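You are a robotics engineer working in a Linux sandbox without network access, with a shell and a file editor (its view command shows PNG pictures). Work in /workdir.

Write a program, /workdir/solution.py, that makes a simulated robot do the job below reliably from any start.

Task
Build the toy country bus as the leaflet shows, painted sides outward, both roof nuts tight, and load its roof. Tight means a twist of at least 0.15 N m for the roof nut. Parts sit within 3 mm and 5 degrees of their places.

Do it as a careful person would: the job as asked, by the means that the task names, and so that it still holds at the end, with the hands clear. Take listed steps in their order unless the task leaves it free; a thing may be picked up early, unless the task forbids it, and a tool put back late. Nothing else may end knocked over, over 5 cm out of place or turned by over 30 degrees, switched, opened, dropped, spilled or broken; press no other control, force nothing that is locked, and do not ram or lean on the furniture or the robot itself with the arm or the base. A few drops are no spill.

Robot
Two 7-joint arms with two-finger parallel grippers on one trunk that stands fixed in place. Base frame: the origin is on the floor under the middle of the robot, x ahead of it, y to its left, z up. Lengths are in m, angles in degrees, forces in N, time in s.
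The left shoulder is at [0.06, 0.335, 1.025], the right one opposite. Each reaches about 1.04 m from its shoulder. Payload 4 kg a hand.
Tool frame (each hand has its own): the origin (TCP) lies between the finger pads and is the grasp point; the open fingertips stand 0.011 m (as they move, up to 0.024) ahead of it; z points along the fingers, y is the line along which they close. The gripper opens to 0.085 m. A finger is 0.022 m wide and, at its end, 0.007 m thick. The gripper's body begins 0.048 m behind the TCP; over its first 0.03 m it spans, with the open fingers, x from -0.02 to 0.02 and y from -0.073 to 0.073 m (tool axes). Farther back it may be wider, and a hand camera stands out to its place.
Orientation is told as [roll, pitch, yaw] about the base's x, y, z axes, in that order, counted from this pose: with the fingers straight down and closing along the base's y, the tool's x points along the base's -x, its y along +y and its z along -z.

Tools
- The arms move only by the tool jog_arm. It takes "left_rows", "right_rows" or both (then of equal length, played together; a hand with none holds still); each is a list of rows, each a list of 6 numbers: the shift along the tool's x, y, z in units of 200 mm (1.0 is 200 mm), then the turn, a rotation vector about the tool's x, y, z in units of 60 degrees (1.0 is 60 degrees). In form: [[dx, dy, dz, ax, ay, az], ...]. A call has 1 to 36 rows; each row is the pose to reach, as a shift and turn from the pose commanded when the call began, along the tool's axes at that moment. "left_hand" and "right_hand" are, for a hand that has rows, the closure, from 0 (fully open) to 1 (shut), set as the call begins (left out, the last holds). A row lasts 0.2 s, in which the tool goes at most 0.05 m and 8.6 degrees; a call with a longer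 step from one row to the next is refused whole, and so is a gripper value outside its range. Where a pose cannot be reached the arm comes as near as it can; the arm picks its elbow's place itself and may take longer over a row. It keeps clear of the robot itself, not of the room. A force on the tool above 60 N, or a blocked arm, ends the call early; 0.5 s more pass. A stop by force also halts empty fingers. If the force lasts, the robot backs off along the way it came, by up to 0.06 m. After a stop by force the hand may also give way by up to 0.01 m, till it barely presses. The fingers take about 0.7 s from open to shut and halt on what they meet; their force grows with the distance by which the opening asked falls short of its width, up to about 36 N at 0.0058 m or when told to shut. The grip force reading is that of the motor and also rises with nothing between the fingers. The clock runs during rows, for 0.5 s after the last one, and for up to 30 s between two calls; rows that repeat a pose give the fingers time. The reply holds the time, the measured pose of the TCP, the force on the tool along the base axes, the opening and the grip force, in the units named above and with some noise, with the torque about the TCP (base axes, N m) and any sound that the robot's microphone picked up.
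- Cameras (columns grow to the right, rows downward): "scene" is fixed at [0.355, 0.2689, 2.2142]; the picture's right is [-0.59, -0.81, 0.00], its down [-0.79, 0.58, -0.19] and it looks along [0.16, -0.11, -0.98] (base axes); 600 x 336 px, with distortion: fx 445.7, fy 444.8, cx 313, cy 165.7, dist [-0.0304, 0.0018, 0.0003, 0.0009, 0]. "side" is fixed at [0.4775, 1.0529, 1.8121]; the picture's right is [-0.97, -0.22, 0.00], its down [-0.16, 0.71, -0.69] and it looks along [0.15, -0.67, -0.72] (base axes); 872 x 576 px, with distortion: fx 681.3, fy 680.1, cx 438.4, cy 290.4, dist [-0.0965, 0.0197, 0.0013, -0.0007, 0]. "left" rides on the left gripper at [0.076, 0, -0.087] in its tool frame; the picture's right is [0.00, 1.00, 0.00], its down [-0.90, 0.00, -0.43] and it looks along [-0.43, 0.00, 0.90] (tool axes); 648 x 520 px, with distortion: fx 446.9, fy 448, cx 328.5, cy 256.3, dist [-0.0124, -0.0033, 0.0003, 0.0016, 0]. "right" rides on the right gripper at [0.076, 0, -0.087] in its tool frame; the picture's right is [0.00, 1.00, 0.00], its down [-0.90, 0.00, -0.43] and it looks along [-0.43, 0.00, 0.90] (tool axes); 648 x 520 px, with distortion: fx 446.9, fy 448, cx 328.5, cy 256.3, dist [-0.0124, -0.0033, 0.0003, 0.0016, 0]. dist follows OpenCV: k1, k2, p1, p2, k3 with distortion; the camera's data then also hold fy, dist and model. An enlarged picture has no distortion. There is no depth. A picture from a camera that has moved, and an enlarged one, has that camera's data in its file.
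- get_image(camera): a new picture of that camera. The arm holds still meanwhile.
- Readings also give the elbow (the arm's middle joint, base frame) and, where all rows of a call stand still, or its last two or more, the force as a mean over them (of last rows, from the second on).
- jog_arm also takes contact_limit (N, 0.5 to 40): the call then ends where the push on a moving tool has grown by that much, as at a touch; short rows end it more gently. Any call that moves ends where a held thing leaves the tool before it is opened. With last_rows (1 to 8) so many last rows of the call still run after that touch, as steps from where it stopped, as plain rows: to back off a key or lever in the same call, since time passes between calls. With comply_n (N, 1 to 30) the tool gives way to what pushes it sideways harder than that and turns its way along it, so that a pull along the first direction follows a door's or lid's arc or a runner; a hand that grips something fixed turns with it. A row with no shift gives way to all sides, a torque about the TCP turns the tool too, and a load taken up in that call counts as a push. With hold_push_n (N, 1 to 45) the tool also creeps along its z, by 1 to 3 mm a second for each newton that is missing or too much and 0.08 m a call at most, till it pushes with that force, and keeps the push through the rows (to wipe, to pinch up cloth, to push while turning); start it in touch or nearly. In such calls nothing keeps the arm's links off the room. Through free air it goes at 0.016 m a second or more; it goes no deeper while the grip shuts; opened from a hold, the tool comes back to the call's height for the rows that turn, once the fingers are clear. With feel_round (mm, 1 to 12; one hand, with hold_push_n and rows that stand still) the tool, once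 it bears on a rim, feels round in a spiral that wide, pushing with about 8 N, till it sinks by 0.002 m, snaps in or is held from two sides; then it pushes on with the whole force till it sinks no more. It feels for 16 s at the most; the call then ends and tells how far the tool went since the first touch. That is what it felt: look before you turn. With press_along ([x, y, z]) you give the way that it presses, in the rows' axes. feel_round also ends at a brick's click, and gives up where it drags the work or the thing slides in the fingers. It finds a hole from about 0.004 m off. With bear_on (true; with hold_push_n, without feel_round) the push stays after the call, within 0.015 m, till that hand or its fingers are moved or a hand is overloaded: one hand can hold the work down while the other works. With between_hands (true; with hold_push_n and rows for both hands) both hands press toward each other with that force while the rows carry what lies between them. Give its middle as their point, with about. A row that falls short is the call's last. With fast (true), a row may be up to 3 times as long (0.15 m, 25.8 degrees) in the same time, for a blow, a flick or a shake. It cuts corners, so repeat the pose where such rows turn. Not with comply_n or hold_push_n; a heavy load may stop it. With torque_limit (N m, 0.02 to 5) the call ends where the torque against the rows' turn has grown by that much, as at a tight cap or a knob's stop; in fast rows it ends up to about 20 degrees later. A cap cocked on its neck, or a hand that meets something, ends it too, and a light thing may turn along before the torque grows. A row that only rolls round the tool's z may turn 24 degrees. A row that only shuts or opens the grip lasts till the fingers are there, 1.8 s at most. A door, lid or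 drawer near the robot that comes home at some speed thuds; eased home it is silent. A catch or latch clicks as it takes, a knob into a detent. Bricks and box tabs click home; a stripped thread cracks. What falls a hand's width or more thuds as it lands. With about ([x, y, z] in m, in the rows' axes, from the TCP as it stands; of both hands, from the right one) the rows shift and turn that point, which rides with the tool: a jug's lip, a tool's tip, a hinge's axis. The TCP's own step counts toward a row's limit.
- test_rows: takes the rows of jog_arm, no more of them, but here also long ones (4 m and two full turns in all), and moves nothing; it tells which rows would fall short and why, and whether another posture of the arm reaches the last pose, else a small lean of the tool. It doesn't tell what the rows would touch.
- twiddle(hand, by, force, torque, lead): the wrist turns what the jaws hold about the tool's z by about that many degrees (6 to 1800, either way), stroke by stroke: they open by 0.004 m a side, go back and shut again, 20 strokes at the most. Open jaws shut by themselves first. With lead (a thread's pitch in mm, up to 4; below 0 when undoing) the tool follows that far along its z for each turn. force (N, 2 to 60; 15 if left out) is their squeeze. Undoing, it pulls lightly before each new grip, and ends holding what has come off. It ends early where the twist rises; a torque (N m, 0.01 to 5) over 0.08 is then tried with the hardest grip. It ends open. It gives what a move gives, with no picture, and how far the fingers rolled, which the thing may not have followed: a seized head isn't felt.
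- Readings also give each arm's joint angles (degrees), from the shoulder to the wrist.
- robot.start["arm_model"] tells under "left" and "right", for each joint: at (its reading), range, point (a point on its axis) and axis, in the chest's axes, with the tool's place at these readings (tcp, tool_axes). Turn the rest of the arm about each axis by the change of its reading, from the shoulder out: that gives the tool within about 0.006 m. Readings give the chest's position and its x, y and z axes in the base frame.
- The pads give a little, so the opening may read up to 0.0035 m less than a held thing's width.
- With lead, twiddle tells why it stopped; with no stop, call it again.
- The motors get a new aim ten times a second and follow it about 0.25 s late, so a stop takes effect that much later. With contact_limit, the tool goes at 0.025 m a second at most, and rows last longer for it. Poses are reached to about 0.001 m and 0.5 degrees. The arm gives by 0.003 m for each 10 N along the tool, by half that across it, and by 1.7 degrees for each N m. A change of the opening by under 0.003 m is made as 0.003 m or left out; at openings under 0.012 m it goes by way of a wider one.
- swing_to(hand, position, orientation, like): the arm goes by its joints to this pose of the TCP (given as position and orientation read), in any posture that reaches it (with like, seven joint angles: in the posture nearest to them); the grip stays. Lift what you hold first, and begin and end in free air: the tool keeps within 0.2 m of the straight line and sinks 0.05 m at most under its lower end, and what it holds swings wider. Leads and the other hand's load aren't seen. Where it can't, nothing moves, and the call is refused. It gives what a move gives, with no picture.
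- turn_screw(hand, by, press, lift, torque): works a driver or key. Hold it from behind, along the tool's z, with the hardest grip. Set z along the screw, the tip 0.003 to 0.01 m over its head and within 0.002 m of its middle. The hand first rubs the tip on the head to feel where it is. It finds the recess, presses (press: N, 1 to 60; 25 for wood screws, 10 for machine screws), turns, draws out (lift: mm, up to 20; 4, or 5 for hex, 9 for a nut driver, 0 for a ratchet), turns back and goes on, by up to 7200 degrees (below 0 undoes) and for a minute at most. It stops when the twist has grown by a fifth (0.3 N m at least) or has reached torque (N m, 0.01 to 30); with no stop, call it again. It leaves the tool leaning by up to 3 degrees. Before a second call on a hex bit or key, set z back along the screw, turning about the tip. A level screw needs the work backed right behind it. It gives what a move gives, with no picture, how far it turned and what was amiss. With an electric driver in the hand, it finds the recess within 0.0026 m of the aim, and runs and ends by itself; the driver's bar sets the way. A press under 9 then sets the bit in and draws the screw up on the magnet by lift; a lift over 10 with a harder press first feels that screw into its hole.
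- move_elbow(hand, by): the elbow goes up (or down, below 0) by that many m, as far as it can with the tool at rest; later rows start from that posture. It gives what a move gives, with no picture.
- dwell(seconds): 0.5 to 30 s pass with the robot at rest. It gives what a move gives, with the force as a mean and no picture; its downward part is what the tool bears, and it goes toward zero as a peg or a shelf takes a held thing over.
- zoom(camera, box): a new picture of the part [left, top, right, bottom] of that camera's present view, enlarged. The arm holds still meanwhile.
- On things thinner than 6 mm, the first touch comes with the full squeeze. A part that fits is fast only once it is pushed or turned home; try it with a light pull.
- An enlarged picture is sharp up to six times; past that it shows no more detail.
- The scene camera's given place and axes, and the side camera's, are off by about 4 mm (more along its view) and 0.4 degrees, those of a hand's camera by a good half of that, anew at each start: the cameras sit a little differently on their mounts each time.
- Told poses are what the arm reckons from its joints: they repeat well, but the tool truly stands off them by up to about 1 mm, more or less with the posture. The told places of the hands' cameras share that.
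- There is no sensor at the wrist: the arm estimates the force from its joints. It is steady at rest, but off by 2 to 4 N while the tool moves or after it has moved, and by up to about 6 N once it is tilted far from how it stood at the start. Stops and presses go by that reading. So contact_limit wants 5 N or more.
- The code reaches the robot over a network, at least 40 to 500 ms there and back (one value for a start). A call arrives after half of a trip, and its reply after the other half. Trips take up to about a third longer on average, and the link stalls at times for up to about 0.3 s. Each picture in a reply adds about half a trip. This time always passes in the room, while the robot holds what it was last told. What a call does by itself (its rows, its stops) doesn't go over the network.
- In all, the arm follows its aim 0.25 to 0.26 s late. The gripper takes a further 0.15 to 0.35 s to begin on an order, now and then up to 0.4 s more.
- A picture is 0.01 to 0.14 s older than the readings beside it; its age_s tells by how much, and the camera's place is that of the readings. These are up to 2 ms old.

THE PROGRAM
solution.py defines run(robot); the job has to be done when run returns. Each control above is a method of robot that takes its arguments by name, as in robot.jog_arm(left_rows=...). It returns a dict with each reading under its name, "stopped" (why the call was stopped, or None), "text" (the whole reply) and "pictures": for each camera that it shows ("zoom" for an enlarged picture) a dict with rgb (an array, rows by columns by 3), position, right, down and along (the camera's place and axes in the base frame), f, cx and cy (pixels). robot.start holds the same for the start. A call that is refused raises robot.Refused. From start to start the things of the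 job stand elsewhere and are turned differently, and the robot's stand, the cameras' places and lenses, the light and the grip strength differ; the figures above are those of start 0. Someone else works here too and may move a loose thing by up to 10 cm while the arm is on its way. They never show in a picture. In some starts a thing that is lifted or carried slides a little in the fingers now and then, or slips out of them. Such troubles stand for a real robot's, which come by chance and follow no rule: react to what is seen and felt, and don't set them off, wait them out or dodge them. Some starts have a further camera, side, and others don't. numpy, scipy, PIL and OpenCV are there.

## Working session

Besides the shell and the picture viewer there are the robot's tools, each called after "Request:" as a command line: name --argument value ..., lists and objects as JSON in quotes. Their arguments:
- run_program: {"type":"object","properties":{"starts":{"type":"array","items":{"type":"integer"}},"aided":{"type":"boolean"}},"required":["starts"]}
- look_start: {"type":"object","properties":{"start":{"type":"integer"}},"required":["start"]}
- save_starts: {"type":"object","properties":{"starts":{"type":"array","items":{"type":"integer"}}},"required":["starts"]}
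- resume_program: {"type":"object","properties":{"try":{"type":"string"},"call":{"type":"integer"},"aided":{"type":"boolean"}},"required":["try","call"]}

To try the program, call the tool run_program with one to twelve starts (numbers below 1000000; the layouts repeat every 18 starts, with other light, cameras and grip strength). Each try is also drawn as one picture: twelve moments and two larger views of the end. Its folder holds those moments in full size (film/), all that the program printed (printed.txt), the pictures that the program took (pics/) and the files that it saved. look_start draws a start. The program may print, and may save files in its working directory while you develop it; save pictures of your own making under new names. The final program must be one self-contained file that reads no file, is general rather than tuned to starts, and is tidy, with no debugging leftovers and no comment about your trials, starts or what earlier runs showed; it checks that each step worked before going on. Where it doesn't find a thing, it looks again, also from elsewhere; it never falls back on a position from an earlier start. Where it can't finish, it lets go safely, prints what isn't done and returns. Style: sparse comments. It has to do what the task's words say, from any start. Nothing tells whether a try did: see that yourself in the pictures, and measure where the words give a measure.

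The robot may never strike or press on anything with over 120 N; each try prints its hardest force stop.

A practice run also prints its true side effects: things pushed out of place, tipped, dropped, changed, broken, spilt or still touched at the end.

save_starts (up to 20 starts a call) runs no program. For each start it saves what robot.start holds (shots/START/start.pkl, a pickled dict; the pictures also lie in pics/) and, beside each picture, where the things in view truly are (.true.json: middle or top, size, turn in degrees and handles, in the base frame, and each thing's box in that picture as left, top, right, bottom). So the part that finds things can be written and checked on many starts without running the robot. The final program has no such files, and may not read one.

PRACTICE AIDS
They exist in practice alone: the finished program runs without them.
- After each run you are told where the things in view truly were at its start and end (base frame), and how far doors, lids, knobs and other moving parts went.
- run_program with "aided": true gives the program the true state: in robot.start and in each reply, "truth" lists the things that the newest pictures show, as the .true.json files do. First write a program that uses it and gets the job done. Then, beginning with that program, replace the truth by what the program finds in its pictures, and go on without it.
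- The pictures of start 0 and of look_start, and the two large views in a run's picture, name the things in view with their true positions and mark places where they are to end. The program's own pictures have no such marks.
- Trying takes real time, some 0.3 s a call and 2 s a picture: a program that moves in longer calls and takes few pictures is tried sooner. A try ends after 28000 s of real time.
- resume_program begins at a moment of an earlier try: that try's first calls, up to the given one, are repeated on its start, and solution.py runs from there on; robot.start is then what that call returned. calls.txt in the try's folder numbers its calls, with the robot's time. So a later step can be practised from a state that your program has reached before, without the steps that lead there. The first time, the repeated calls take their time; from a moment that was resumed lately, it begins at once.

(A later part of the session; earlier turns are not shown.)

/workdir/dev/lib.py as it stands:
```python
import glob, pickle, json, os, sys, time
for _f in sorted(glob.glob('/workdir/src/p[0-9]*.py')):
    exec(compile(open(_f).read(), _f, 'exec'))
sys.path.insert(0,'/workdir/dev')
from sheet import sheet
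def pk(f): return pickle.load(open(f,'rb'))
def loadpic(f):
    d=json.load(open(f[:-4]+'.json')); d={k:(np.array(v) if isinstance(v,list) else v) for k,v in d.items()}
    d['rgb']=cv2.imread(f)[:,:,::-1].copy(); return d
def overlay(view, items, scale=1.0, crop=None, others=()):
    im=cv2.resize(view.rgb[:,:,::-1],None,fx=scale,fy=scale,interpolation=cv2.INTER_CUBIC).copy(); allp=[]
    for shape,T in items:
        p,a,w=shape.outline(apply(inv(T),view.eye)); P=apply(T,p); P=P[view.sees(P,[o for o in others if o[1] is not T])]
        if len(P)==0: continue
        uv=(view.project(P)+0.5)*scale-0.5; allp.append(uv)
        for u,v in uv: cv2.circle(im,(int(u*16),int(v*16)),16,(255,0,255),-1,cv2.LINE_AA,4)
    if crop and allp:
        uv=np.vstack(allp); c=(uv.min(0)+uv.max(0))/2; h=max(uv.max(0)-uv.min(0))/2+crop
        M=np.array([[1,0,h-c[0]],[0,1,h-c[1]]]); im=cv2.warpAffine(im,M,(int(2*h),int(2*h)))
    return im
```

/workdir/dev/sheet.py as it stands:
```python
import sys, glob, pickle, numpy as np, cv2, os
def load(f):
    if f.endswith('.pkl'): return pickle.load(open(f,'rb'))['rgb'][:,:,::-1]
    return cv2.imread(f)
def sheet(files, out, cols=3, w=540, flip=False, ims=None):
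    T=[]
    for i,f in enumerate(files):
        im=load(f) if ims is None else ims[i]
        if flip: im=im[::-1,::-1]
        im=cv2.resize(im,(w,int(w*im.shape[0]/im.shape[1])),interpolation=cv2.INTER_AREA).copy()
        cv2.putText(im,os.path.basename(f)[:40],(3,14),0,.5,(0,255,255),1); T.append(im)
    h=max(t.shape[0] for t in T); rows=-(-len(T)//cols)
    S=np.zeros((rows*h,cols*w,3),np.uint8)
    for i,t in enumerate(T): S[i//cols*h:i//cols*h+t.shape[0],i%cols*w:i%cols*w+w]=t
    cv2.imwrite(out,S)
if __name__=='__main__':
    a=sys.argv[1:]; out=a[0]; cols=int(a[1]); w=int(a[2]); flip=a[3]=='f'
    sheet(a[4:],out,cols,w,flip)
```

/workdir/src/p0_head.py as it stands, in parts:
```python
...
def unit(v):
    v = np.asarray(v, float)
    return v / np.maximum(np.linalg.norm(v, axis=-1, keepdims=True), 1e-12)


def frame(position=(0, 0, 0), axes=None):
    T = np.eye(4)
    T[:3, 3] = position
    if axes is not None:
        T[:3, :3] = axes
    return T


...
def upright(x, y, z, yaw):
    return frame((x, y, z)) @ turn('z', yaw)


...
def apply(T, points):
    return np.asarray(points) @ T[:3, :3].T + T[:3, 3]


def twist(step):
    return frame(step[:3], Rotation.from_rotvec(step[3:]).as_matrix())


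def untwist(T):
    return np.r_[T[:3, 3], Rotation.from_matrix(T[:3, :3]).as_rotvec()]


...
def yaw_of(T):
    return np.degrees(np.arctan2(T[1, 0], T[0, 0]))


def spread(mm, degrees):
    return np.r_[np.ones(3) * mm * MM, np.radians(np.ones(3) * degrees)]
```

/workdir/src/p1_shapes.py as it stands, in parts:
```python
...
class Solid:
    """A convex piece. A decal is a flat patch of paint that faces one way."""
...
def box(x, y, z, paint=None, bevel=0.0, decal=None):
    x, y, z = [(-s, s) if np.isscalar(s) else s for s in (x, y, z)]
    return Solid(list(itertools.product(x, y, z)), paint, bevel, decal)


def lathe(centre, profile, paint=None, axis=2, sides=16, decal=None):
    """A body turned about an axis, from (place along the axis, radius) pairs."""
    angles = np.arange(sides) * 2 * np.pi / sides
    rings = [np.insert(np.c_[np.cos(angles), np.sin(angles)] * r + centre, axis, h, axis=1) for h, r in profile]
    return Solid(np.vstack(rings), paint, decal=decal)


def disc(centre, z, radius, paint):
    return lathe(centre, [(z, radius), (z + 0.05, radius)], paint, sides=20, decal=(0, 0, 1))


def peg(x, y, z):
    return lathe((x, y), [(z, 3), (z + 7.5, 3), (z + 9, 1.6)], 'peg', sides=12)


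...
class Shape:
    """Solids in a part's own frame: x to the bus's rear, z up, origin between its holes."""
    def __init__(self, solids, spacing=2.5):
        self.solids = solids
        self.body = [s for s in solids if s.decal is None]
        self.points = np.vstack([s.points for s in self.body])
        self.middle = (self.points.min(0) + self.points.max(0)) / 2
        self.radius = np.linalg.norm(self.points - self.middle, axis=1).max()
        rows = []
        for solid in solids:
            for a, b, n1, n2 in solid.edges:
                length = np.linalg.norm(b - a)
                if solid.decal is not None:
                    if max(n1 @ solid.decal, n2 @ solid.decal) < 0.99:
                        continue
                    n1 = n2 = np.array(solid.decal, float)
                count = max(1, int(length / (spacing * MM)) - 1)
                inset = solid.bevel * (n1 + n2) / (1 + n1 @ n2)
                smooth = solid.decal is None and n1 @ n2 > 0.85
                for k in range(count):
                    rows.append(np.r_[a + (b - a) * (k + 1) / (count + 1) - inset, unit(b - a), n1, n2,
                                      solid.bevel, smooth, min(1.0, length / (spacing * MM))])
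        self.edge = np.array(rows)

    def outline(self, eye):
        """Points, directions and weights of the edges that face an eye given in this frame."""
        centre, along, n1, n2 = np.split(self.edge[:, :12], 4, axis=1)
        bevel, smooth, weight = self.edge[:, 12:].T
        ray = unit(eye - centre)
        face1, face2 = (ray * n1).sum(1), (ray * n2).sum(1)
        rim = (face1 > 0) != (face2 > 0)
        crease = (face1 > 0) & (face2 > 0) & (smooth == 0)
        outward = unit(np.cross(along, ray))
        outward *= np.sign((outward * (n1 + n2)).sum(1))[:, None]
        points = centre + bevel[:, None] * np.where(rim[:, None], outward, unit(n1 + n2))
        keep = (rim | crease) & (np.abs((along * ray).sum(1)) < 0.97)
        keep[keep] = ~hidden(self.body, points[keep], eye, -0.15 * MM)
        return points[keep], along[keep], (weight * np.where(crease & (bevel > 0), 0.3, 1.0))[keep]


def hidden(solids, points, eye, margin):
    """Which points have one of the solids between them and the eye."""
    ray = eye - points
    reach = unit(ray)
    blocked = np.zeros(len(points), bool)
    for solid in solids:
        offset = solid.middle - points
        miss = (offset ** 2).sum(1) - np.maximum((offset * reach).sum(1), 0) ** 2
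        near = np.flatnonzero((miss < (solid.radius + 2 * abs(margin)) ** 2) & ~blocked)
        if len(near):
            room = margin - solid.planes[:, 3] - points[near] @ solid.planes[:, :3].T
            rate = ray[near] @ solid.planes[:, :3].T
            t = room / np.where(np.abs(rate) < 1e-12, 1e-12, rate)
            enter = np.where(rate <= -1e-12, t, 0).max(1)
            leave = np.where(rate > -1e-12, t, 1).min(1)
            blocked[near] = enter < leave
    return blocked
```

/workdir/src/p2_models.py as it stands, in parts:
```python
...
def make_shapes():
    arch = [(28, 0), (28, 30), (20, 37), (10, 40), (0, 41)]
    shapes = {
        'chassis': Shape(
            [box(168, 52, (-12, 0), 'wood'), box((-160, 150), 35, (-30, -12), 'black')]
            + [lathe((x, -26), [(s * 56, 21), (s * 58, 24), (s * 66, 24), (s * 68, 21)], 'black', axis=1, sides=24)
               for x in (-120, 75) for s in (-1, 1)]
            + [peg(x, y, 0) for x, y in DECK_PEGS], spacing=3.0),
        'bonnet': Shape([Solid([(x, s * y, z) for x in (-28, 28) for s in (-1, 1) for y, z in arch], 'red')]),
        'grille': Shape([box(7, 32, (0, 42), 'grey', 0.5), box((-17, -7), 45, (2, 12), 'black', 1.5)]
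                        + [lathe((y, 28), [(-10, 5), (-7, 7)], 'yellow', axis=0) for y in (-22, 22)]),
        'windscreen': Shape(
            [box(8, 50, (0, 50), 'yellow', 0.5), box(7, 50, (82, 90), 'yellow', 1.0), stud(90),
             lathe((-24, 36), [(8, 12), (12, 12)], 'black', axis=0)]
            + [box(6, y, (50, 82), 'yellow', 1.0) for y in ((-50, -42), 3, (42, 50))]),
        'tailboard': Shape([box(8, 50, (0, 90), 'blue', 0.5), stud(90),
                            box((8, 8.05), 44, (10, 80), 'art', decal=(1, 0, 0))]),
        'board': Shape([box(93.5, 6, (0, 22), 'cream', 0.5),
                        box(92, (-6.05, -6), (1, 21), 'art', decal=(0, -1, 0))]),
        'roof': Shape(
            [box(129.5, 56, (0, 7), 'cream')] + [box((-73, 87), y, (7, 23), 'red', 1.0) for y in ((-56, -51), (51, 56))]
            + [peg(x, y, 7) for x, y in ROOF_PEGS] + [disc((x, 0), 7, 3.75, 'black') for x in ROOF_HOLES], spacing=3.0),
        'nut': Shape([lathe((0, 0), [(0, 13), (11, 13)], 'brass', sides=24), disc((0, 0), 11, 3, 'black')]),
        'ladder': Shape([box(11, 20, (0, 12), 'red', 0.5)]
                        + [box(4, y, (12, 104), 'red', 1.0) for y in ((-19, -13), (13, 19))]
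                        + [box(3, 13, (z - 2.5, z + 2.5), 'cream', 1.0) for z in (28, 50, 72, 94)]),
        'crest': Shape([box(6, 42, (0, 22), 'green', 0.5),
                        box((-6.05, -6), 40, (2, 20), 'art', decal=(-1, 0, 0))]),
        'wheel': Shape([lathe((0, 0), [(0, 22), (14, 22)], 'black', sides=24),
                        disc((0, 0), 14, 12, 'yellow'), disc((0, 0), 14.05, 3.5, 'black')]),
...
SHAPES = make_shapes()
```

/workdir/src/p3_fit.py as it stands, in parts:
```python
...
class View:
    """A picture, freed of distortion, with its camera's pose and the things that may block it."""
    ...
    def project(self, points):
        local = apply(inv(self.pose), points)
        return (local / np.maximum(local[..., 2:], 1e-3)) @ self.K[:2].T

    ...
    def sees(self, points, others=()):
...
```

View /workdir/v/a.png

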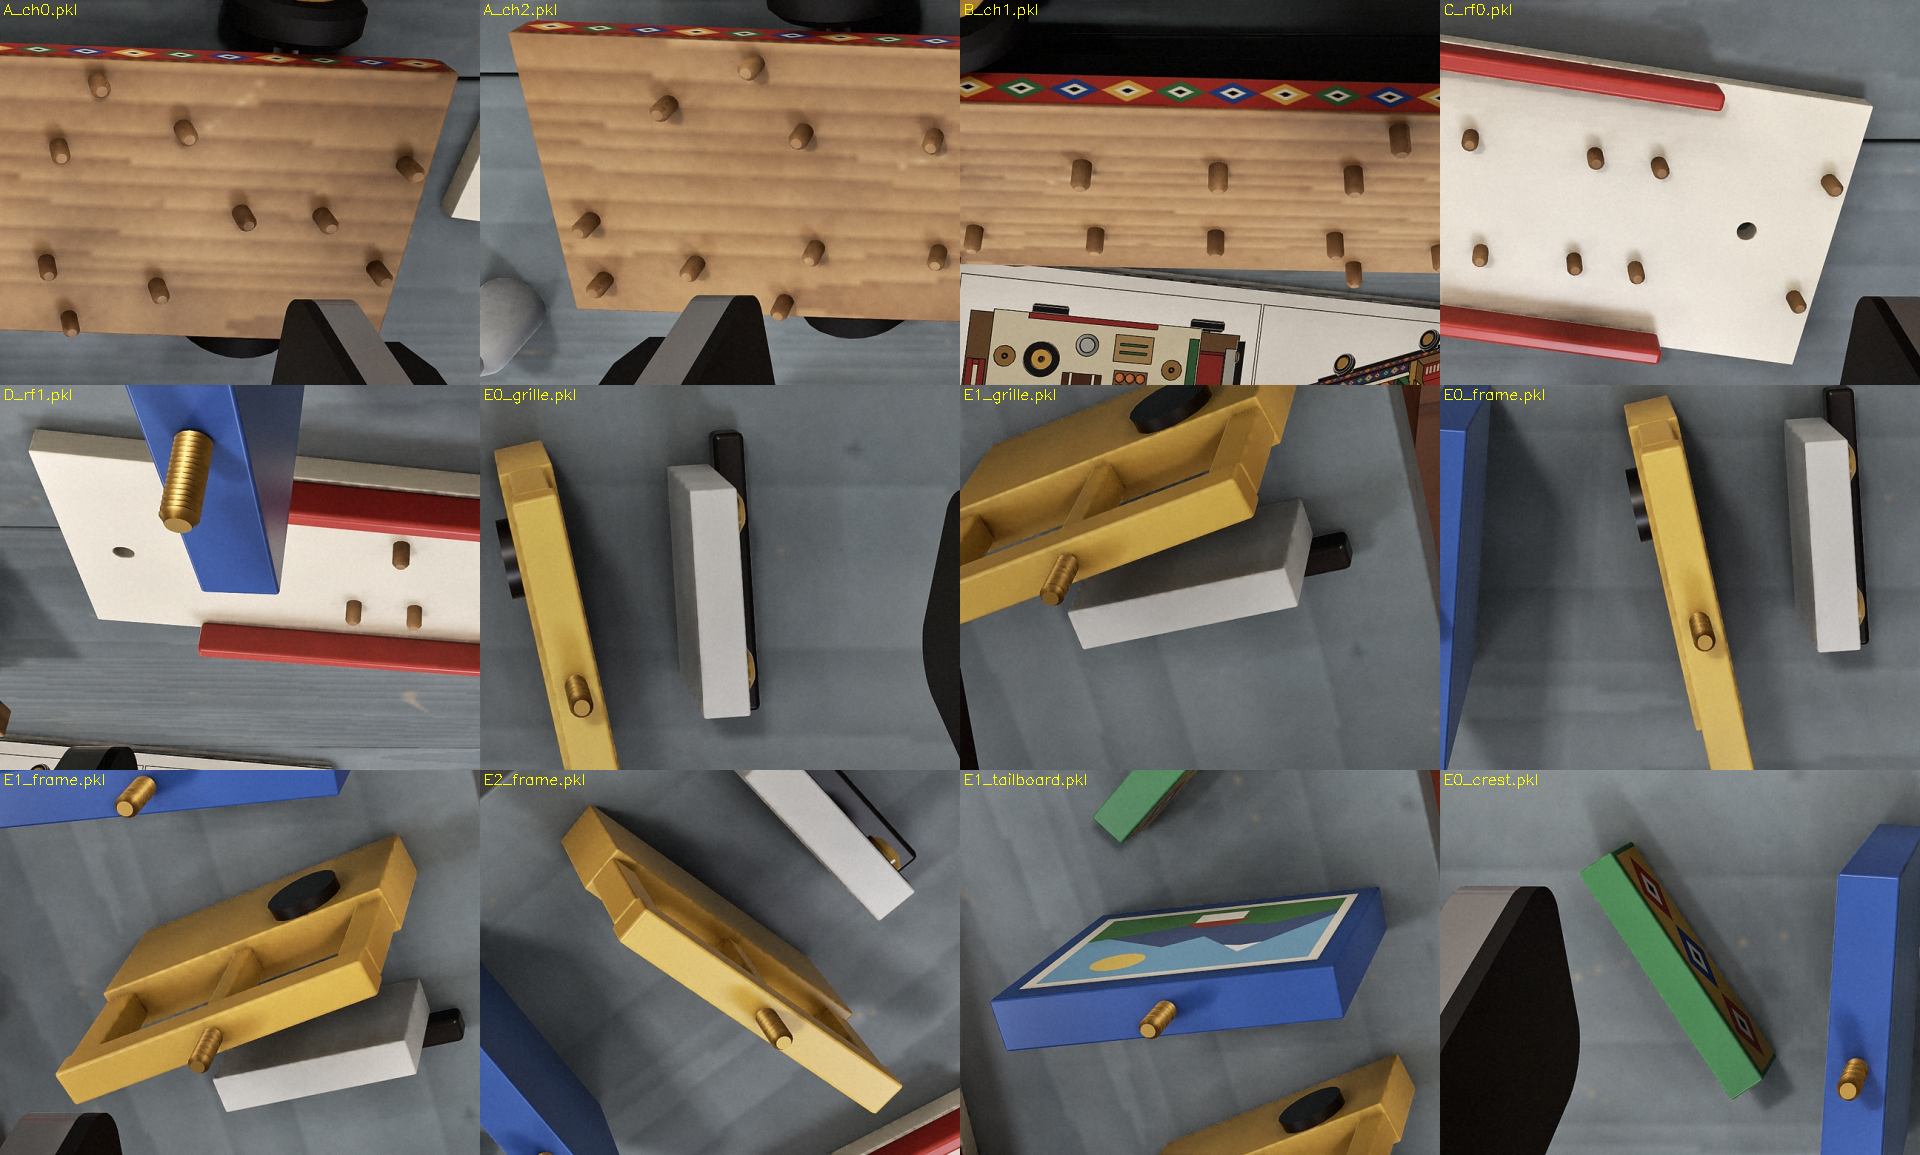

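```bash
cd /workdir; cat > dev/calib.py <<'EOF'
from lib import *
R='/workdir/runs/004_start0/'
truth={t['name']:t for t in json.load(open('/workdir/shots/0/pics/000_scene.true.json'))['things']}
def tp(name,shape,k=None):
    t=truth[name]; T=upright(*t['centre'][:2],0.74,t['yaw']); m=SHAPES[shape].middle
    return T@frame((-m[0],-m[1],-SHAPES[shape].points[:,2].min()))
objs={
 'chassis':(upright(0.777,0.073,0.79,-92),'A_ch0 A_ch1 A_ch2 B_ch0 B_ch1 B_ch2 A_full B_full'),
 'roof':(tp('bus roof','roof'),'C_rf0 C_rf1 D_rf0 D_rf1 C_full'),
 'grille':(tp('radiator grille','grille'),'E0_grille E1_grille E2_grille'),
 'windscreen':(tp('windscreen frame','windscreen'),'E0_frame E1_frame E2_frame'),
 'tailboard':(tp('bus tailboard','tailboard'),'E0_tailboard E1_tailboard E2_tailboard'),
 'crest':(tp('roof crest','crest'),'E0_crest E1_crest E2_crest'),
 'bonnet':(tp('bus bonnet','bonnet'),'F_bonnet F_full A_full B_full'),
 'ladder':(tp('bus ladder','ladder'),'G0_ladder G1_ladder G2_ladder'),
 'teal seat':(tp('teal bus seat','teal seat'),'G0_seat G1_seat G2_seat'),
 'sack':(tp('toy coffee sack','sack'),'G0_sack G1_sack G2_sack'),
 'oranges':(tp('toy orange load','oranges'),'G0_orange G1_orange G2_orange'),
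 'suitcase':(upright(0.67,-0.31,0.74,-90),'G0_case G1_case G2_case'),
 'wheel':(upright(0.76,-0.26,0.74,-90),'G0_wheel G1_wheel G2_wheel'),
 'nut':(upright(0.77,-0.39,0.74,-90),'G0_nut G1_nut G2_nut'),
 'churn':(upright(0.85,-0.16,0.74,-90),'G0_milk G1_milk G2_milk'),
}
if __name__=='__main__':
    ims=[];names=[]
    for n in sys.argv[1:]:
        T,vs=objs[n]
        for v in vs.split()[:3]:
            V=View(pk(R+v+'.pkl')); ims.append(V.rgb[:,:,::-1]); names.append(v)
    sheet(names,'/workdir/v/a.png',6,320,ims=ims)
EOF
cd dev; python3 calib.py ladder "teal seat" sack oranges suitcase wheel nut churn bonnet; cat e2.py | head -60
```

```text
def shots(b, h, tag, items):
    pic = b.r.get_image(camera=h)['pictures'][h]; b.save(f'{tag}_full', pic)
    for n, P, half in items:
        zoom_at(b, h, pic, P, half, f'{tag}_{n}')
def run(robot):
    b = Bot(robot)
    T = {}
    for t in robot.start['truth']: T.setdefault(t['name'], np.array(t['centre']))
    c = T['bus chassis']
    ch = [(f'ch{i}', c + [0, 0.11 - 0.11 * i, 0.02], 0.08) for i in range(3)]
    b.aim('left', c + [0.02, 0, 0.02], 0.27, [0, 0, 0]); shots(b, 'left', 'A', ch)
    b.aim('left', c + [0.02, 0, 0.02], 0.27, [0, -35, 0]); shots(b, 'left', 'B', ch)
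    c = T['bus roof']
    rf = [(f'rf{i}', c + [0, 0.07 - 0.14 * i, 0.0], 0.09) for i in range(2)]
    b.aim('left', c + [0.02, 0, 0.0], 0.30, [0, 5, 0]); shots(b, 'left', 'C', rf)
    b.aim('left', c + [0.02, 0, 0.0], 0.30, [0, -35, 0]); shots(b, 'left', 'D', rf)
    L = [(n.split()[-1], T[n], 0.075) for n in ('radiator grille', 'windscreen frame', 'bus tailboard', 'roof crest')]
    for k, o in enumerate([[0, 25, 0], [0, 0, 80], [0, 0, -80]]):
        b.move('left', [0.55, 0.42, 1.05], rpy(o))
        b.aim('left', [0.60, 0.42, 0.78], 0.33, o); shots(b, 'left', 'E%d' % k, L)
    b.move('left', [0.5, 0.3, 1.05], rpy([0, 0, 0]))
    b.aim('left', [0.62, 0.17, 0.76], 0.30, [0, -10, 0]); shots(b, 'left', 'F', [('bonnet', T['bus bonnet'], 0.05), ('board', T['bus side board'], 0.11)])
    b.move('left', [0.45, 0.35, 1.05], rpy([0, 0, 0]))
    Rr = [('ladder', T['bus ladder'], 0.075), ('seat', T['teal bus seat'], 0.06), ('sack', T['toy coffee sack'], 0.045), ('orange', T['toy orange load'], 0.045), ('case', [0.67, -0.31, 0.755], 0.045),
          ('wheel', [0.76, -0.26, 0.75], 0.04), ('nut', [0.76, -0.40, 0.745], 0.03), ('milk', [0.82, -0.15, 0.76], 0.045)]
    for k, o in enumerate([[0, 15, 0], [0, -25, 0], [0, 0, 60]]):
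        b.move('right', [0.55, -0.27, 1.05], rpy(o))
        b.aim('right', [0.72, -0.27, 0.76], 0.36, o); shots(b, 'right', 'G%d' % k, Rr)
```

View /workdir/v/a.png

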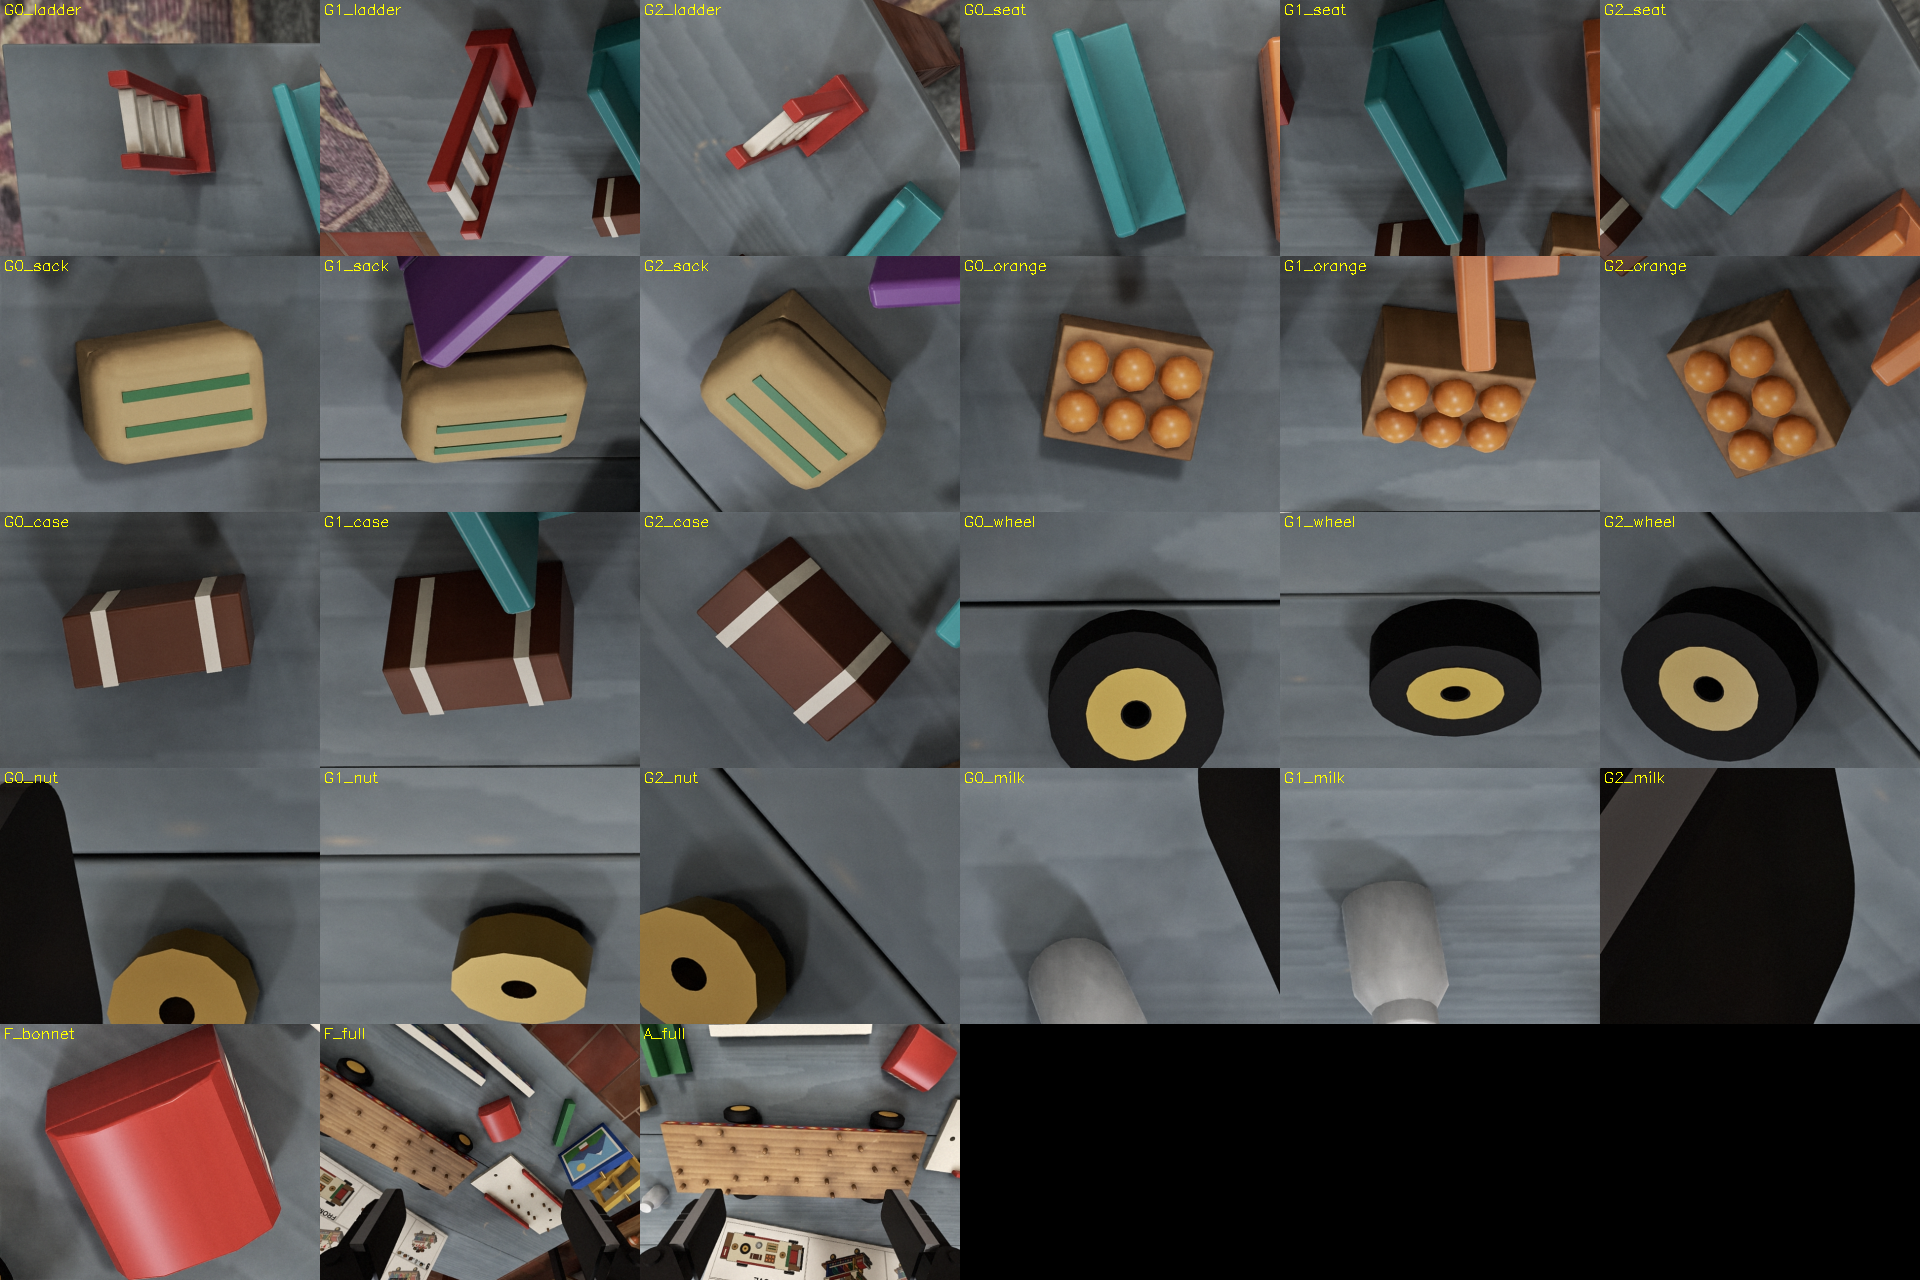

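```bash
cd /workdir/dev; cat > bundle.py <<'EOF'
from lib import *
from calib import objs,R
import copy
def morph(solid,p):
    """p: shift of low/high faces along x,y,z (m)"""
    P=solid.points; lo,hi=P.min(0),P.max(0)
    f=(P-lo)/np.maximum(hi-lo,1e-9)
    if solid.decal is not None:
        k=np.argmax(np.abs(solid.decal)); f[:,k]=1.0
    return Solid((P+p[:3]*(1-f)+p[3:]*f)/MM,solid.paint,solid.bevel/MM,solid.decal)
def samples(solids,T,view,spacing,blockers=()):
    body=[s for s in solids if s.decal is None]; out=[]
    eye=apply(inv(T),view.eye)
    for i,s in enumerate(solids):
        sh=Shape.__new__(Shape)
        try:
            tmp=Shape([s]+([box(0.01,0.01,(-500,-499))] if s.decal is not None else []),spacing)
        except Exception as e: print(e); continue
        tmp.body=body
        p,a,w=tmp.outline(eye)
        ok=p[:,2]>-0.2; p,a,w=p[ok],a[ok],w[ok]
        if len(p):
            ok=view.sees(apply(T,p),blockers); out.append((i,p[ok],a[ok],w[ok]))
    return out
def measure(view,P,A,width):
    px=view.project(P); t=unit(view.project(P+1e-4*A)-px); n=t@np.array([[0,1.0],[-1.0,0]])
    off=np.arange(-30,31)*max(0.5,width/5); step=off[1]-off[0]
    tone=cv2.GaussianBlur(view.tone,(0,0),max(0.8,step)); L=0
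    for sl in (-2,-1,0,1,2):
        g=(px+sl*t)[:,None]+off[None,:,None]*n[:,None]
        L=L+cv2.remap(tone,g.astype(np.float32),None,cv2.INTER_LINEAR,borderMode=cv2.BORDER_REPLICATE)/5
    s=np.linalg.norm(np.gradient(L,axis=1),axis=2)/step*max(1,step); st=s**2/(s**2+0.04**2)
    l,m,r=s[:,:-2],s[:,1:-1],s[:,2:]; pkk=(m>l)&(m>=r)
    pl=off[1:-1]+np.where(pkk,(l-r)/(2*np.minimum(l-2*m+r,-1e-9)),0)*step
    sh=np.where(pkk,st[:,1:-1],0)*np.exp(-0.5*(pl/width)**2); tot=sh.sum(1)
    return px,n,(sh*pl).sum(1)/np.maximum(tot,1e-9),tot/(tot+0.15)
def run(names,cam,free=True,mount=None,widths=(1.2,1.0,0.8,0.6,0.5,0.4,0.3,0.3,0.25,0.25),prior=2.0):
    views={}; O={}
    mount=np.eye(4) if mount is None else mount
    for n in names:
        T,vs=objs[n]; vs=vs.split()
        for v in vs:
            if v not in views: views[v]=View(pk(R+v+'.pkl'),mount)
        sh=SHAPES[n]
        T,q=fit(sh,T,[views[v] for v in vs],np.r_[.008,.008,.001,.003,.003,.2] if n in('suitcase','wheel','nut','churn') else spread(2,1))
        T=upright(T[0,3],T[1,3],objs[n][0][2,3],yaw_of(T))
        O[n]=dict(T=T,vs=vs,p=np.zeros((len(sh.solids),6)))
    groups=sorted({v.split('_')[0] for v in views}); G={g:np.zeros(6) for g in groups}; M=untwist(mount)
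    for wmm in widths:
        idx={}; N=6
        for g in groups: idx[g]=N; N+=6
        for n in names: idx[n]=N; N+=3+O[n]['p'].size
        H=np.zeros((N,N)); b=np.zeros(N)
        def pri(i,s,val): 
            s=np.atleast_1d(s); k=np.arange(i,i+len(s)); H[k,k]+=1/s**2; b[k]-=val/s**2
        pri(0,spread(2.5,.25),M)
        for g in groups: pri(idx[g],spread(0.5,0.06),G[g])
        for v,V in views.items(): V.pose=V.told@twist(G[v.split('_')[0]])@twist(M)
        for n in names:
            o=O[n]; sol=[morph(s,p) for s,p in zip(SHAPES[n].solids,o['p'])]; o['sol']=sol
            pri(idx[n],np.array([1,1,1.]),np.zeros(3)); pri(idx[n]+3,np.ones(o['p'].size)*(prior*MM if free else 1e-7),o['p'].ravel())
            o['info']=np.zeros(o['p'].shape)
            for v in o['vs']:
                V=views[v]; T=o['T']
                for i,p,a,w in samples(sol,T,V,1.5):
                    if not len(p): continue
                    P=apply(T,p); A=a@T[:3,:3].T; dist=np.linalg.norm(P-V.eye,axis=1).mean(); ppm=V.K[0,0]/dist*MM
                    px,nn,miss,tr=measure(V,P,A,max(wmm*ppm,0.8))
                    S=np.stack([((V.project(P+1e-5*e)-px)*nn).sum(1)/1e-5 for e in np.eye(3)],1)
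                    Sl=S@T[:3,:3]; Sc=S@V.pose[:3,:3]; Pc=apply(inv(V.pose),P)
                    J=np.zeros((len(p),N)); Jc=-np.c_[Sc,np.cross(Pc,Sc)]
                    J[:,:6]=Jc; g=idx[v.split('_')[0]]; J[:,g:g+6]=Jc
                    k=idx[n]; J[:,k:k+2]=Sl[:,:2]; J[:,k+2]=np.cross(p,Sl)[:,2]
                    lo,hi=sol[i].points.min(0),sol[i].points.max(0); f=np.clip((p-lo)/np.maximum(hi-lo,1e-9),0,1)
                    if sol[i].decal is not None: f[:,np.argmax(np.abs(sol[i].decal))]=1
                    J[:,k+3+6*i:k+6+6*i]=Sl*(1-f); J[:,k+6+6*i:k+9+6*i]=Sl*f
                    ww=tr*w/max(0.5*ppm,1.0)**2
                    H+=J.T@(J*ww[:,None]); b+=J.T@(ww*miss)
        C=np.linalg.inv(H); d=C@b; M=M+d[:6]
        for g in groups: G[g]+=d[idx[g]:idx[g]+6]
        for n in names:
            o=O[n]; k=idx[n]; o['T']=o['T']@upright(d[k],d[k+1],0,np.degrees(d[k+2])); o['p']+=d[k+3:k+3+o['p'].size].reshape(-1,6)
            o['sd']=np.sqrt(np.diag(C))[k+3:k+3+o['p'].size].reshape(-1,6)
    print('mount',(M[:3]*1e3).round(2),np.degrees(M[3:]).round(3))
    for g in groups: print(g,(G[g][:3]*1e3).round(2),np.degrees(G[g][3:]).round(3))
    ims=[];lab=[]
    for n in names:
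        o=O[n]; print('==',n,o['T'][:3,3].round(4),round(yaw_of(o['T']),1))
        for s,sd in zip(o['sol'],o['sd']):
            lo,hi=s.points.min(0)/MM,s.points.max(0)/MM; q=lambda k:'?' if sd[k]>1.2*MM else ' '
            if s.paint=='peg' and hi[0]-lo[0]<9: print('  peg %.1f %.1f d %.1f %.1f top %.1f'%(*(lo+hi)[:2]/2,*(hi-lo)[:2],hi[2]))
            else: print('  %-7s'%s.paint,'  '.join('%6.1f%s%6.1f%s'%(lo[k],q(k),hi[k],q(k+3)) for k in range(3)))
        for v in o['vs'][:3]: ims.append(overlay(views[v],[(Shape(o['sol']),o['T'])])); lab.append(v)
    sheet(lab,'/workdir/v/a.png',3 if len(ims)<10 else 6 if len(ims)>12 else 4,648 if len(ims)<10 else 320 if len(ims)>12 else 480,ims=ims)
    return O,M
if __name__=='__main__':
    run(sys.argv[1:],None)
EOF
time python3 bundle.py chassis roof
```

```text
mount [-0.39 -0.75  1.08] [ 0.099  0.098 -0.237]
A [ 0.11 -0.32 -0.18] [-0.05  -0.008  0.026]
B [-0.11  0.47  0.19] [ 0.002  0.003 -0.044]
C [-0.08 -0.32 -0.39] [-0.021  0.002  0.004]
D [0.07 0.14 0.43] [0.075 0.009 0.001]
== chassis [0.7776 0.075  0.79  ] -92.1
  wood    -167.3  168.7    -52.2   51.7    -10.3    0.8 
  black   -158.3  150.1    -35.0?  35.0?   -31.3  -12.0?
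  black   -144.5  -94.1    -68.6  -56.5    -51.0   -1.6 
  black   -145.5  -97.8     55.2   68.0    -50.3?  -5.5 
  black     52.5   96.1    -68.4  -56.5    -48.8   -0.8 
  black     51.9   96.4     53.6   66.0    -50.5?  -2.9 
  peg -159.2 -19.6 d 6.2 6.2 top 8.8
  peg -159.0 20.4 d 5.8 7.3 top 8.1
  peg -135.8 0.1 d 6.0 7.2 top 9.2
  peg -108.8 0.2 d 5.8 7.4 top 9.4
  peg 155.3 12.8 d 6.2 5.0 top 8.9
  peg 155.4 37.1 d 6.7 3.8 top 8.7
  peg -84.9 -29.6 d 6.0 7.2 top 8.3
  peg -84.7 30.3 d 5.7 8.7 top 8.7
  peg 123.1 -29.9 d 6.1 6.3 top 9.0
  peg 122.6 29.5 d 6.1 6.2 top 8.9
  peg -45.6 -21.5 d 6.1 6.8 top 8.6
  peg -45.6 22.5 d 6.2 7.1 top 8.6
  peg -3.3 -21.8 d 6.2 6.7 top 9.1
  peg -3.4 22.7 d 6.2 7.3 top 8.4
  peg 38.9 -21.6 d 6.2 7.1 top 8.5
  peg 38.8 22.6 d 6.2 7.4 top 8.4
  peg 81.0 -21.8 d 6.1 6.8 top 8.7
  peg 81.0 22.3 d 6.0 7.4 top 8.6
  peg -55.4 -45.3 d 5.9 7.3 top 10.4
  peg -55.6 46.1 d 6.3 5.6 top 8.5
  peg 93.7 -45.5 d 6.0 6.9 top 10.3
  peg 93.4 44.0 d 6.2 4.4 top 9.0
== roof [0.7715 0.4166 0.74  ] -98.8
  cream   -131.0  130.0    -55.5   57.4      0.5    8.0 
  red      -73.0?  87.0?   -57.4  -51.0?     6.6?  23.0?
  red      -73.0?  87.2     50.9?  55.2?     7.0?  21.0 
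  peg -122.0 -24.9 d 6.0 6.1 top 12.8
  peg -122.0 24.8 d 4.6 8.1 top 14.8
  peg -57.5 20.8 d 5.7 6.9 top 15.2
  peg -33.9 21.8 d 5.5 9.8 top 15.4
  peg -58.0 -21.7 d 5.5 8.1 top 14.6
  peg -34.0 -21.3 d 5.5 8.9 top 14.3
  peg 2.2 24.6 d 6.1 9.8 top 14.0
  peg 26.2 24.8 d 6.2 9.0 top 13.7
  peg 12.0 -21.7 d 6.0 9.1 top 15.2
  peg 65.4 -1.1 d 5.2 6.9 top 15.6
  black   -101.2? -93.8?    -3.8?   3.8?     7.0?   7.0?
  black    105.8? 113.2?    -3.8?   3.8?     7.0?   7.0?
real	0m16.869s
user	0m31.669s
sys	0m0.196s
```

View /workdir/v/a.png

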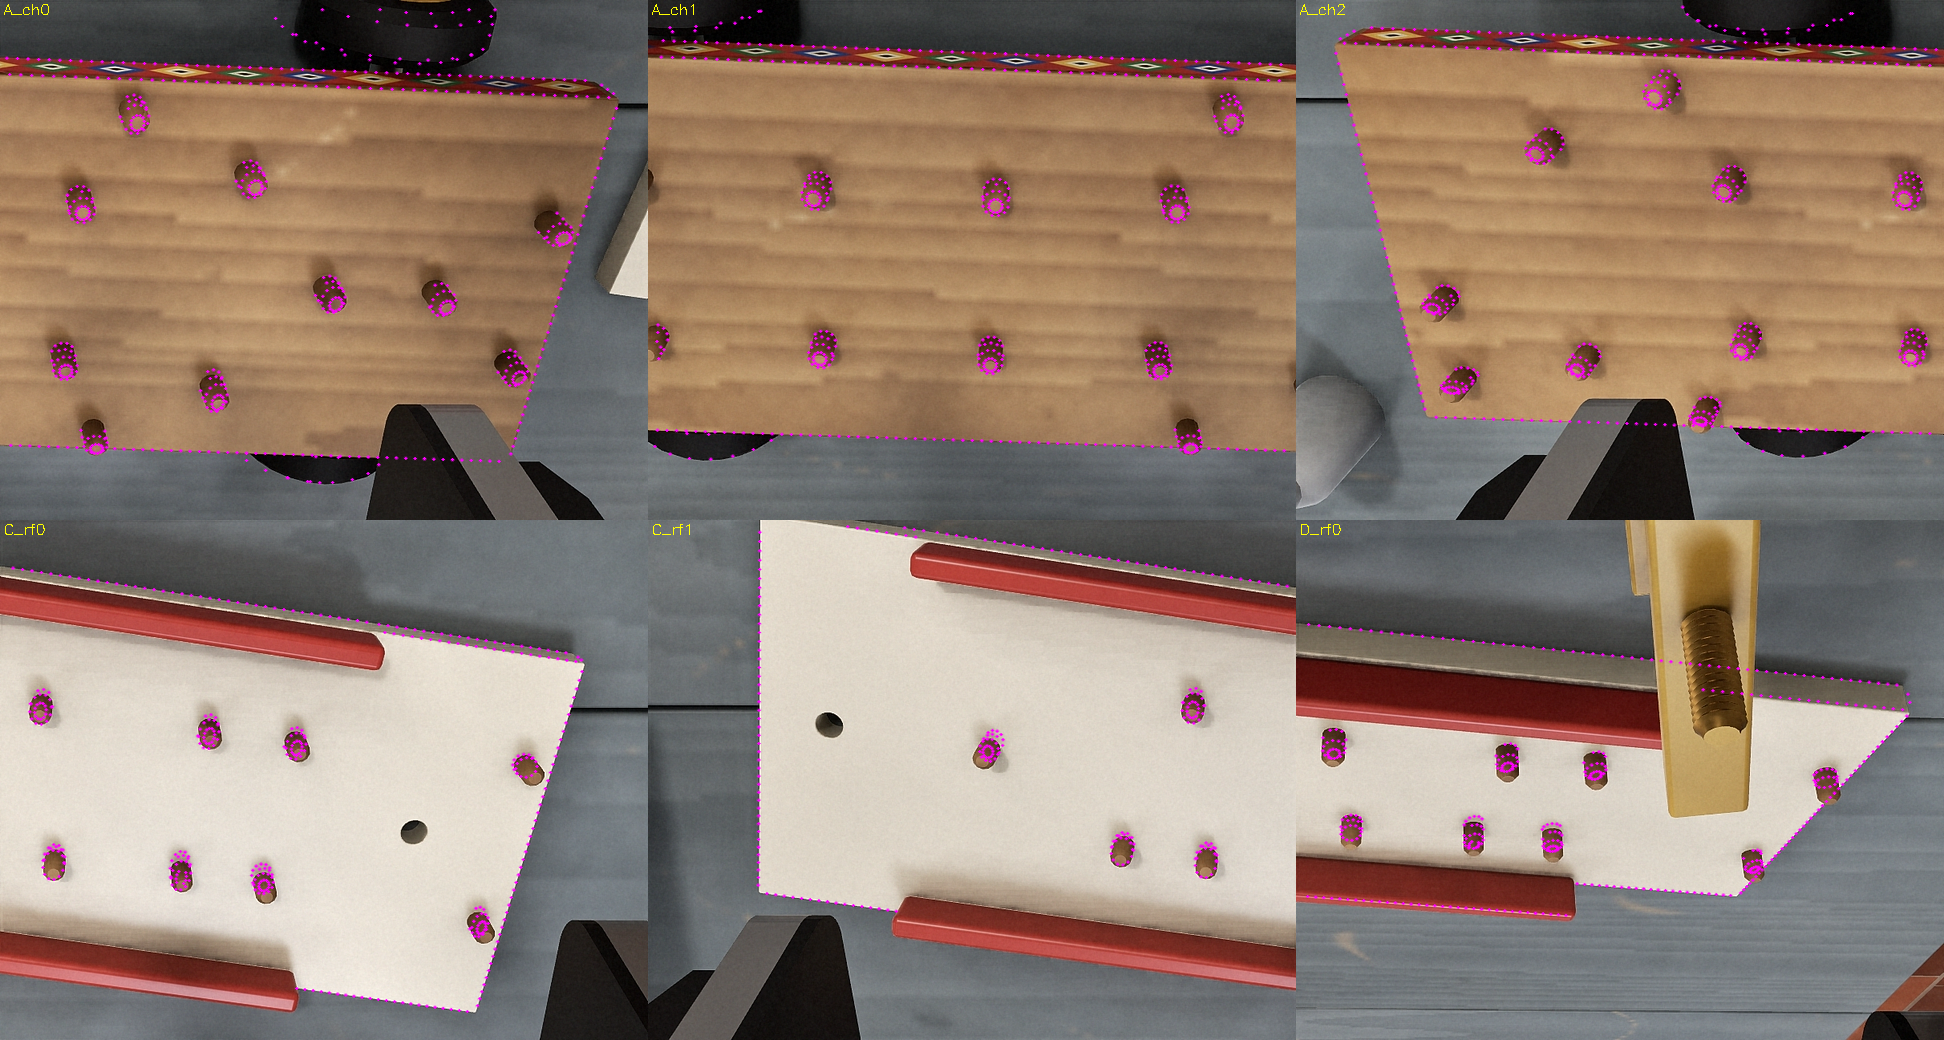

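```bash
cd /workdir; python3 - <<'EOF'
import re
s=open('src/p1_shapes.py').read()
s=s.replace("""        rows = []
        for solid in solids:
""","""        rows = []
        for owner, solid in enumerate(self.body + [s for s in solids if s.decal is not None]):
""")
s=s.replace("solid.bevel, smooth, min(1.0, length / (spacing * MM))])","solid.bevel, smooth, min(1.0, length / (spacing * MM)), owner])")
s=s.replace("bevel, smooth, weight = self.edge[:, 12:].T","bevel, smooth, weight, owner = self.edge[:, 12:].T")
s=s.replace("keep[keep] = ~hidden(self.body, points[keep], eye, -0.15 * MM)","keep[keep] = ~hidden(self.body, points[keep], eye, -0.15 * MM, owner[keep])\n        self.owner = owner[keep]")
s=s.replace("def hidden(solids, points, eye, margin):","def hidden(solids, points, eye, margin, owner=-1):")
s=s.replace("    for solid in solids:\n        offset","    for k, solid in enumerate(solids):\n        offset")
s=s.replace("** 2) & ~blocked)","** 2) & ~blocked & (owner != k))")
open('src/p1_shapes.py','w').write(s)
s=open('dev/bundle.py').read()
a=s.index('def samples'); b=s.index('def measure')
s=s[:a]+'''def samples(sh,T,view,blockers=()):
    p,a,w=sh.outline(apply(inv(T),view.eye)); own=sh.owner.astype(int)
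    order=[i for i,s in enumerate(sh.solids) if s.decal is None]+[i for i,s in enumerate(sh.solids) if s.decal is not None]
    ok=view.sees(apply(T,p),blockers)
    return [(order[k],p[ok&(own==k)],a[ok&(own==k)],w[ok&(own==k)]) for k in set(own)]
'''+s[b:]
s=s.replace("samples(sol,T,V,1.5)","samples(shp,T,V)").replace("o['sol']=sol\n","o['sol']=sol; shp=Shape(sol,1.5)\n")
s=s.replace("            o['info']=","""            for i,s0 in enumerate(SHAPES[n].solids):
                k=idx[n]+3+6*i; ext=np.ptp(s0.points,axis=0)
                def tie(a,b_,va,vb):
                    w=1/(1e-6)**2; H[a,a]+=w;H[b_,b_]+=w;H[a,b_]-=w;H[b_,a]-=w; b[a]-=w*(va-vb); b[b_]+=w*(va-vb)
                if s0.paint=='peg' and ext[0]<7e-3:
                    for c in range(3): tie(k+c,k+c+3,o['p'][i,c],o['p'][i,c+3])
                    tie(k+2,idx[n]+3+5,o['p'][i,2],o['p'][0,5])
            if n=='chassis': pri(idx[n]+3+5,1e-6,o['p'][0,5])
            else: pri(idx[n]+3+2,1e-6,o['p'][0,2])
            o['info']=""")
open('dev/bundle.py','w').write(s)
s=open('src/p2_models.py').read()
s=s.replace("box(129.5, 56, (0, 7), 'cream')] + [box((-73, 87), y, (7, 23)","box(129.5, 56, (0, 9), 'cream')] + [box((-73, 87), y, (9, 23)").replace("peg(x, y, 7) for","peg(x, y, 9) for").replace("disc((x, 0), 7,","disc((x, 0), 9,")
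s=s.replace("lathe((x, -26), [(s * 56, 21), (s * 58, 24), (s * 66, 24), (s * 68, 21)]","lathe((x, -28), [(s * 56, 19), (s * 58, 22), (s * 66, 22), (s * 68, 19)]").replace("for x in (-120, 75)","for x in (-123, 75)")
open('src/p2_models.py','w').write(s)
EOF
cd dev; python3 bundle.py chassis roof
```

```text
mount [-0.36 -1.14  2.23] [ 0.061  0.131 -0.264]
A [ 0.16 -0.09 -0.17] [-0.038 -0.015  0.028]
B [-0.17  0.17  0.11] [ 0.024  0.009 -0.041]
C [-0.09 -0.17 -0.04] [-0.039 -0.007  0.027]
D [0.08 0.03 0.19] [ 0.057  0.02  -0.029]
== chassis [0.778  0.0751 0.79  ] -92.1
  wood    -167.4  168.4    -52.2   51.6    -11.2    0.0 
  black   -158.3  149.8    -35.3?  35.0?   -31.9  -12.0?
  black   -144.5 -100.9    -68.0  -55.9    -53.0   -5.3 
  black   -144.8 -102.2     54.9   68.7    -50.4?  -6.7 
  black     52.5   96.6    -68.1  -55.4    -49.8   -5.4 
  black     53.4   95.9     54.8   68.2    -50.1?  -6.3 
  peg -159.0 -19.9 d 6.0 6.0 top 9.0
  peg -158.4 19.5 d 6.0 6.0 top 9.0
  peg -135.9 0.0 d 6.0 6.0 top 9.0
  peg -108.8 0.1 d 6.0 6.0 top 9.0
  peg 155.0 12.9 d 6.0 6.0 top 9.0
  peg 155.1 37.0 d 6.0 6.0 top 9.0
  peg -84.6 -30.1 d 6.0 6.0 top 9.0
  peg -84.7 30.2 d 6.0 6.0 top 9.0
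  peg 122.8 -30.0 d 6.0 6.0 top 9.0
  peg 122.8 30.0 d 6.0 6.0 top 9.0
  peg -45.6 -22.0 d 6.0 6.0 top 9.0
  peg -45.6 22.2 d 6.0 6.0 top 9.0
  peg -3.5 -22.0 d 6.0 6.0 top 9.0
  peg -3.5 22.2 d 6.0 6.0 top 9.0
  peg 38.6 -22.0 d 6.0 6.0 top 9.0
  peg 38.6 22.2 d 6.0 6.0 top 9.0
  peg 80.7 -22.0 d 6.0 6.0 top 9.0
  peg 80.7 22.2 d 6.0 6.0 top 9.0
  peg -55.6 -45.1 d 6.0 6.0 top 9.0
  peg -55.7 45.3 d 6.0 6.0 top 9.0
  peg 93.7 -45.1 d 6.0 6.0 top 9.0
  peg 93.8 45.2 d 6.0 6.0 top 9.0
== roof [0.7727 0.4166 0.74  ] -98.8
  cream   -130.2  129.4    -56.2   55.8      0.0    8.6 
  red      -72.8   86.9    -56.1  -49.1     11.3   19.9 
  red      -73.5   87.4     51.7   56.2     10.7   20.7 
  peg -122.4 -25.1 d 6.0 6.0 top 17.6
  peg -122.3 25.0 d 6.0 6.0 top 17.6
  peg -58.1 22.0 d 6.0 6.0 top 17.6
  peg -34.1 22.0 d 6.0 6.0 top 17.6
  peg -58.2 -22.1 d 6.0 6.0 top 17.6
  peg -34.1 -22.1 d 6.0 6.0 top 17.6
  peg 2.0 24.0 d 6.0 6.0 top 17.6
  peg 26.1 24.1 d 6.0 6.0 top 17.6
  peg 12.0 -22.1 d 6.0 6.0 top 17.6
  peg 66.2 -0.1 d 6.0 6.0 top 17.6
  black   -100.6  -93.2     -4.2    3.2      9.3?   9.3 
  black    106.6  113.9     -3.9    3.3      8.7?   8.7 
```

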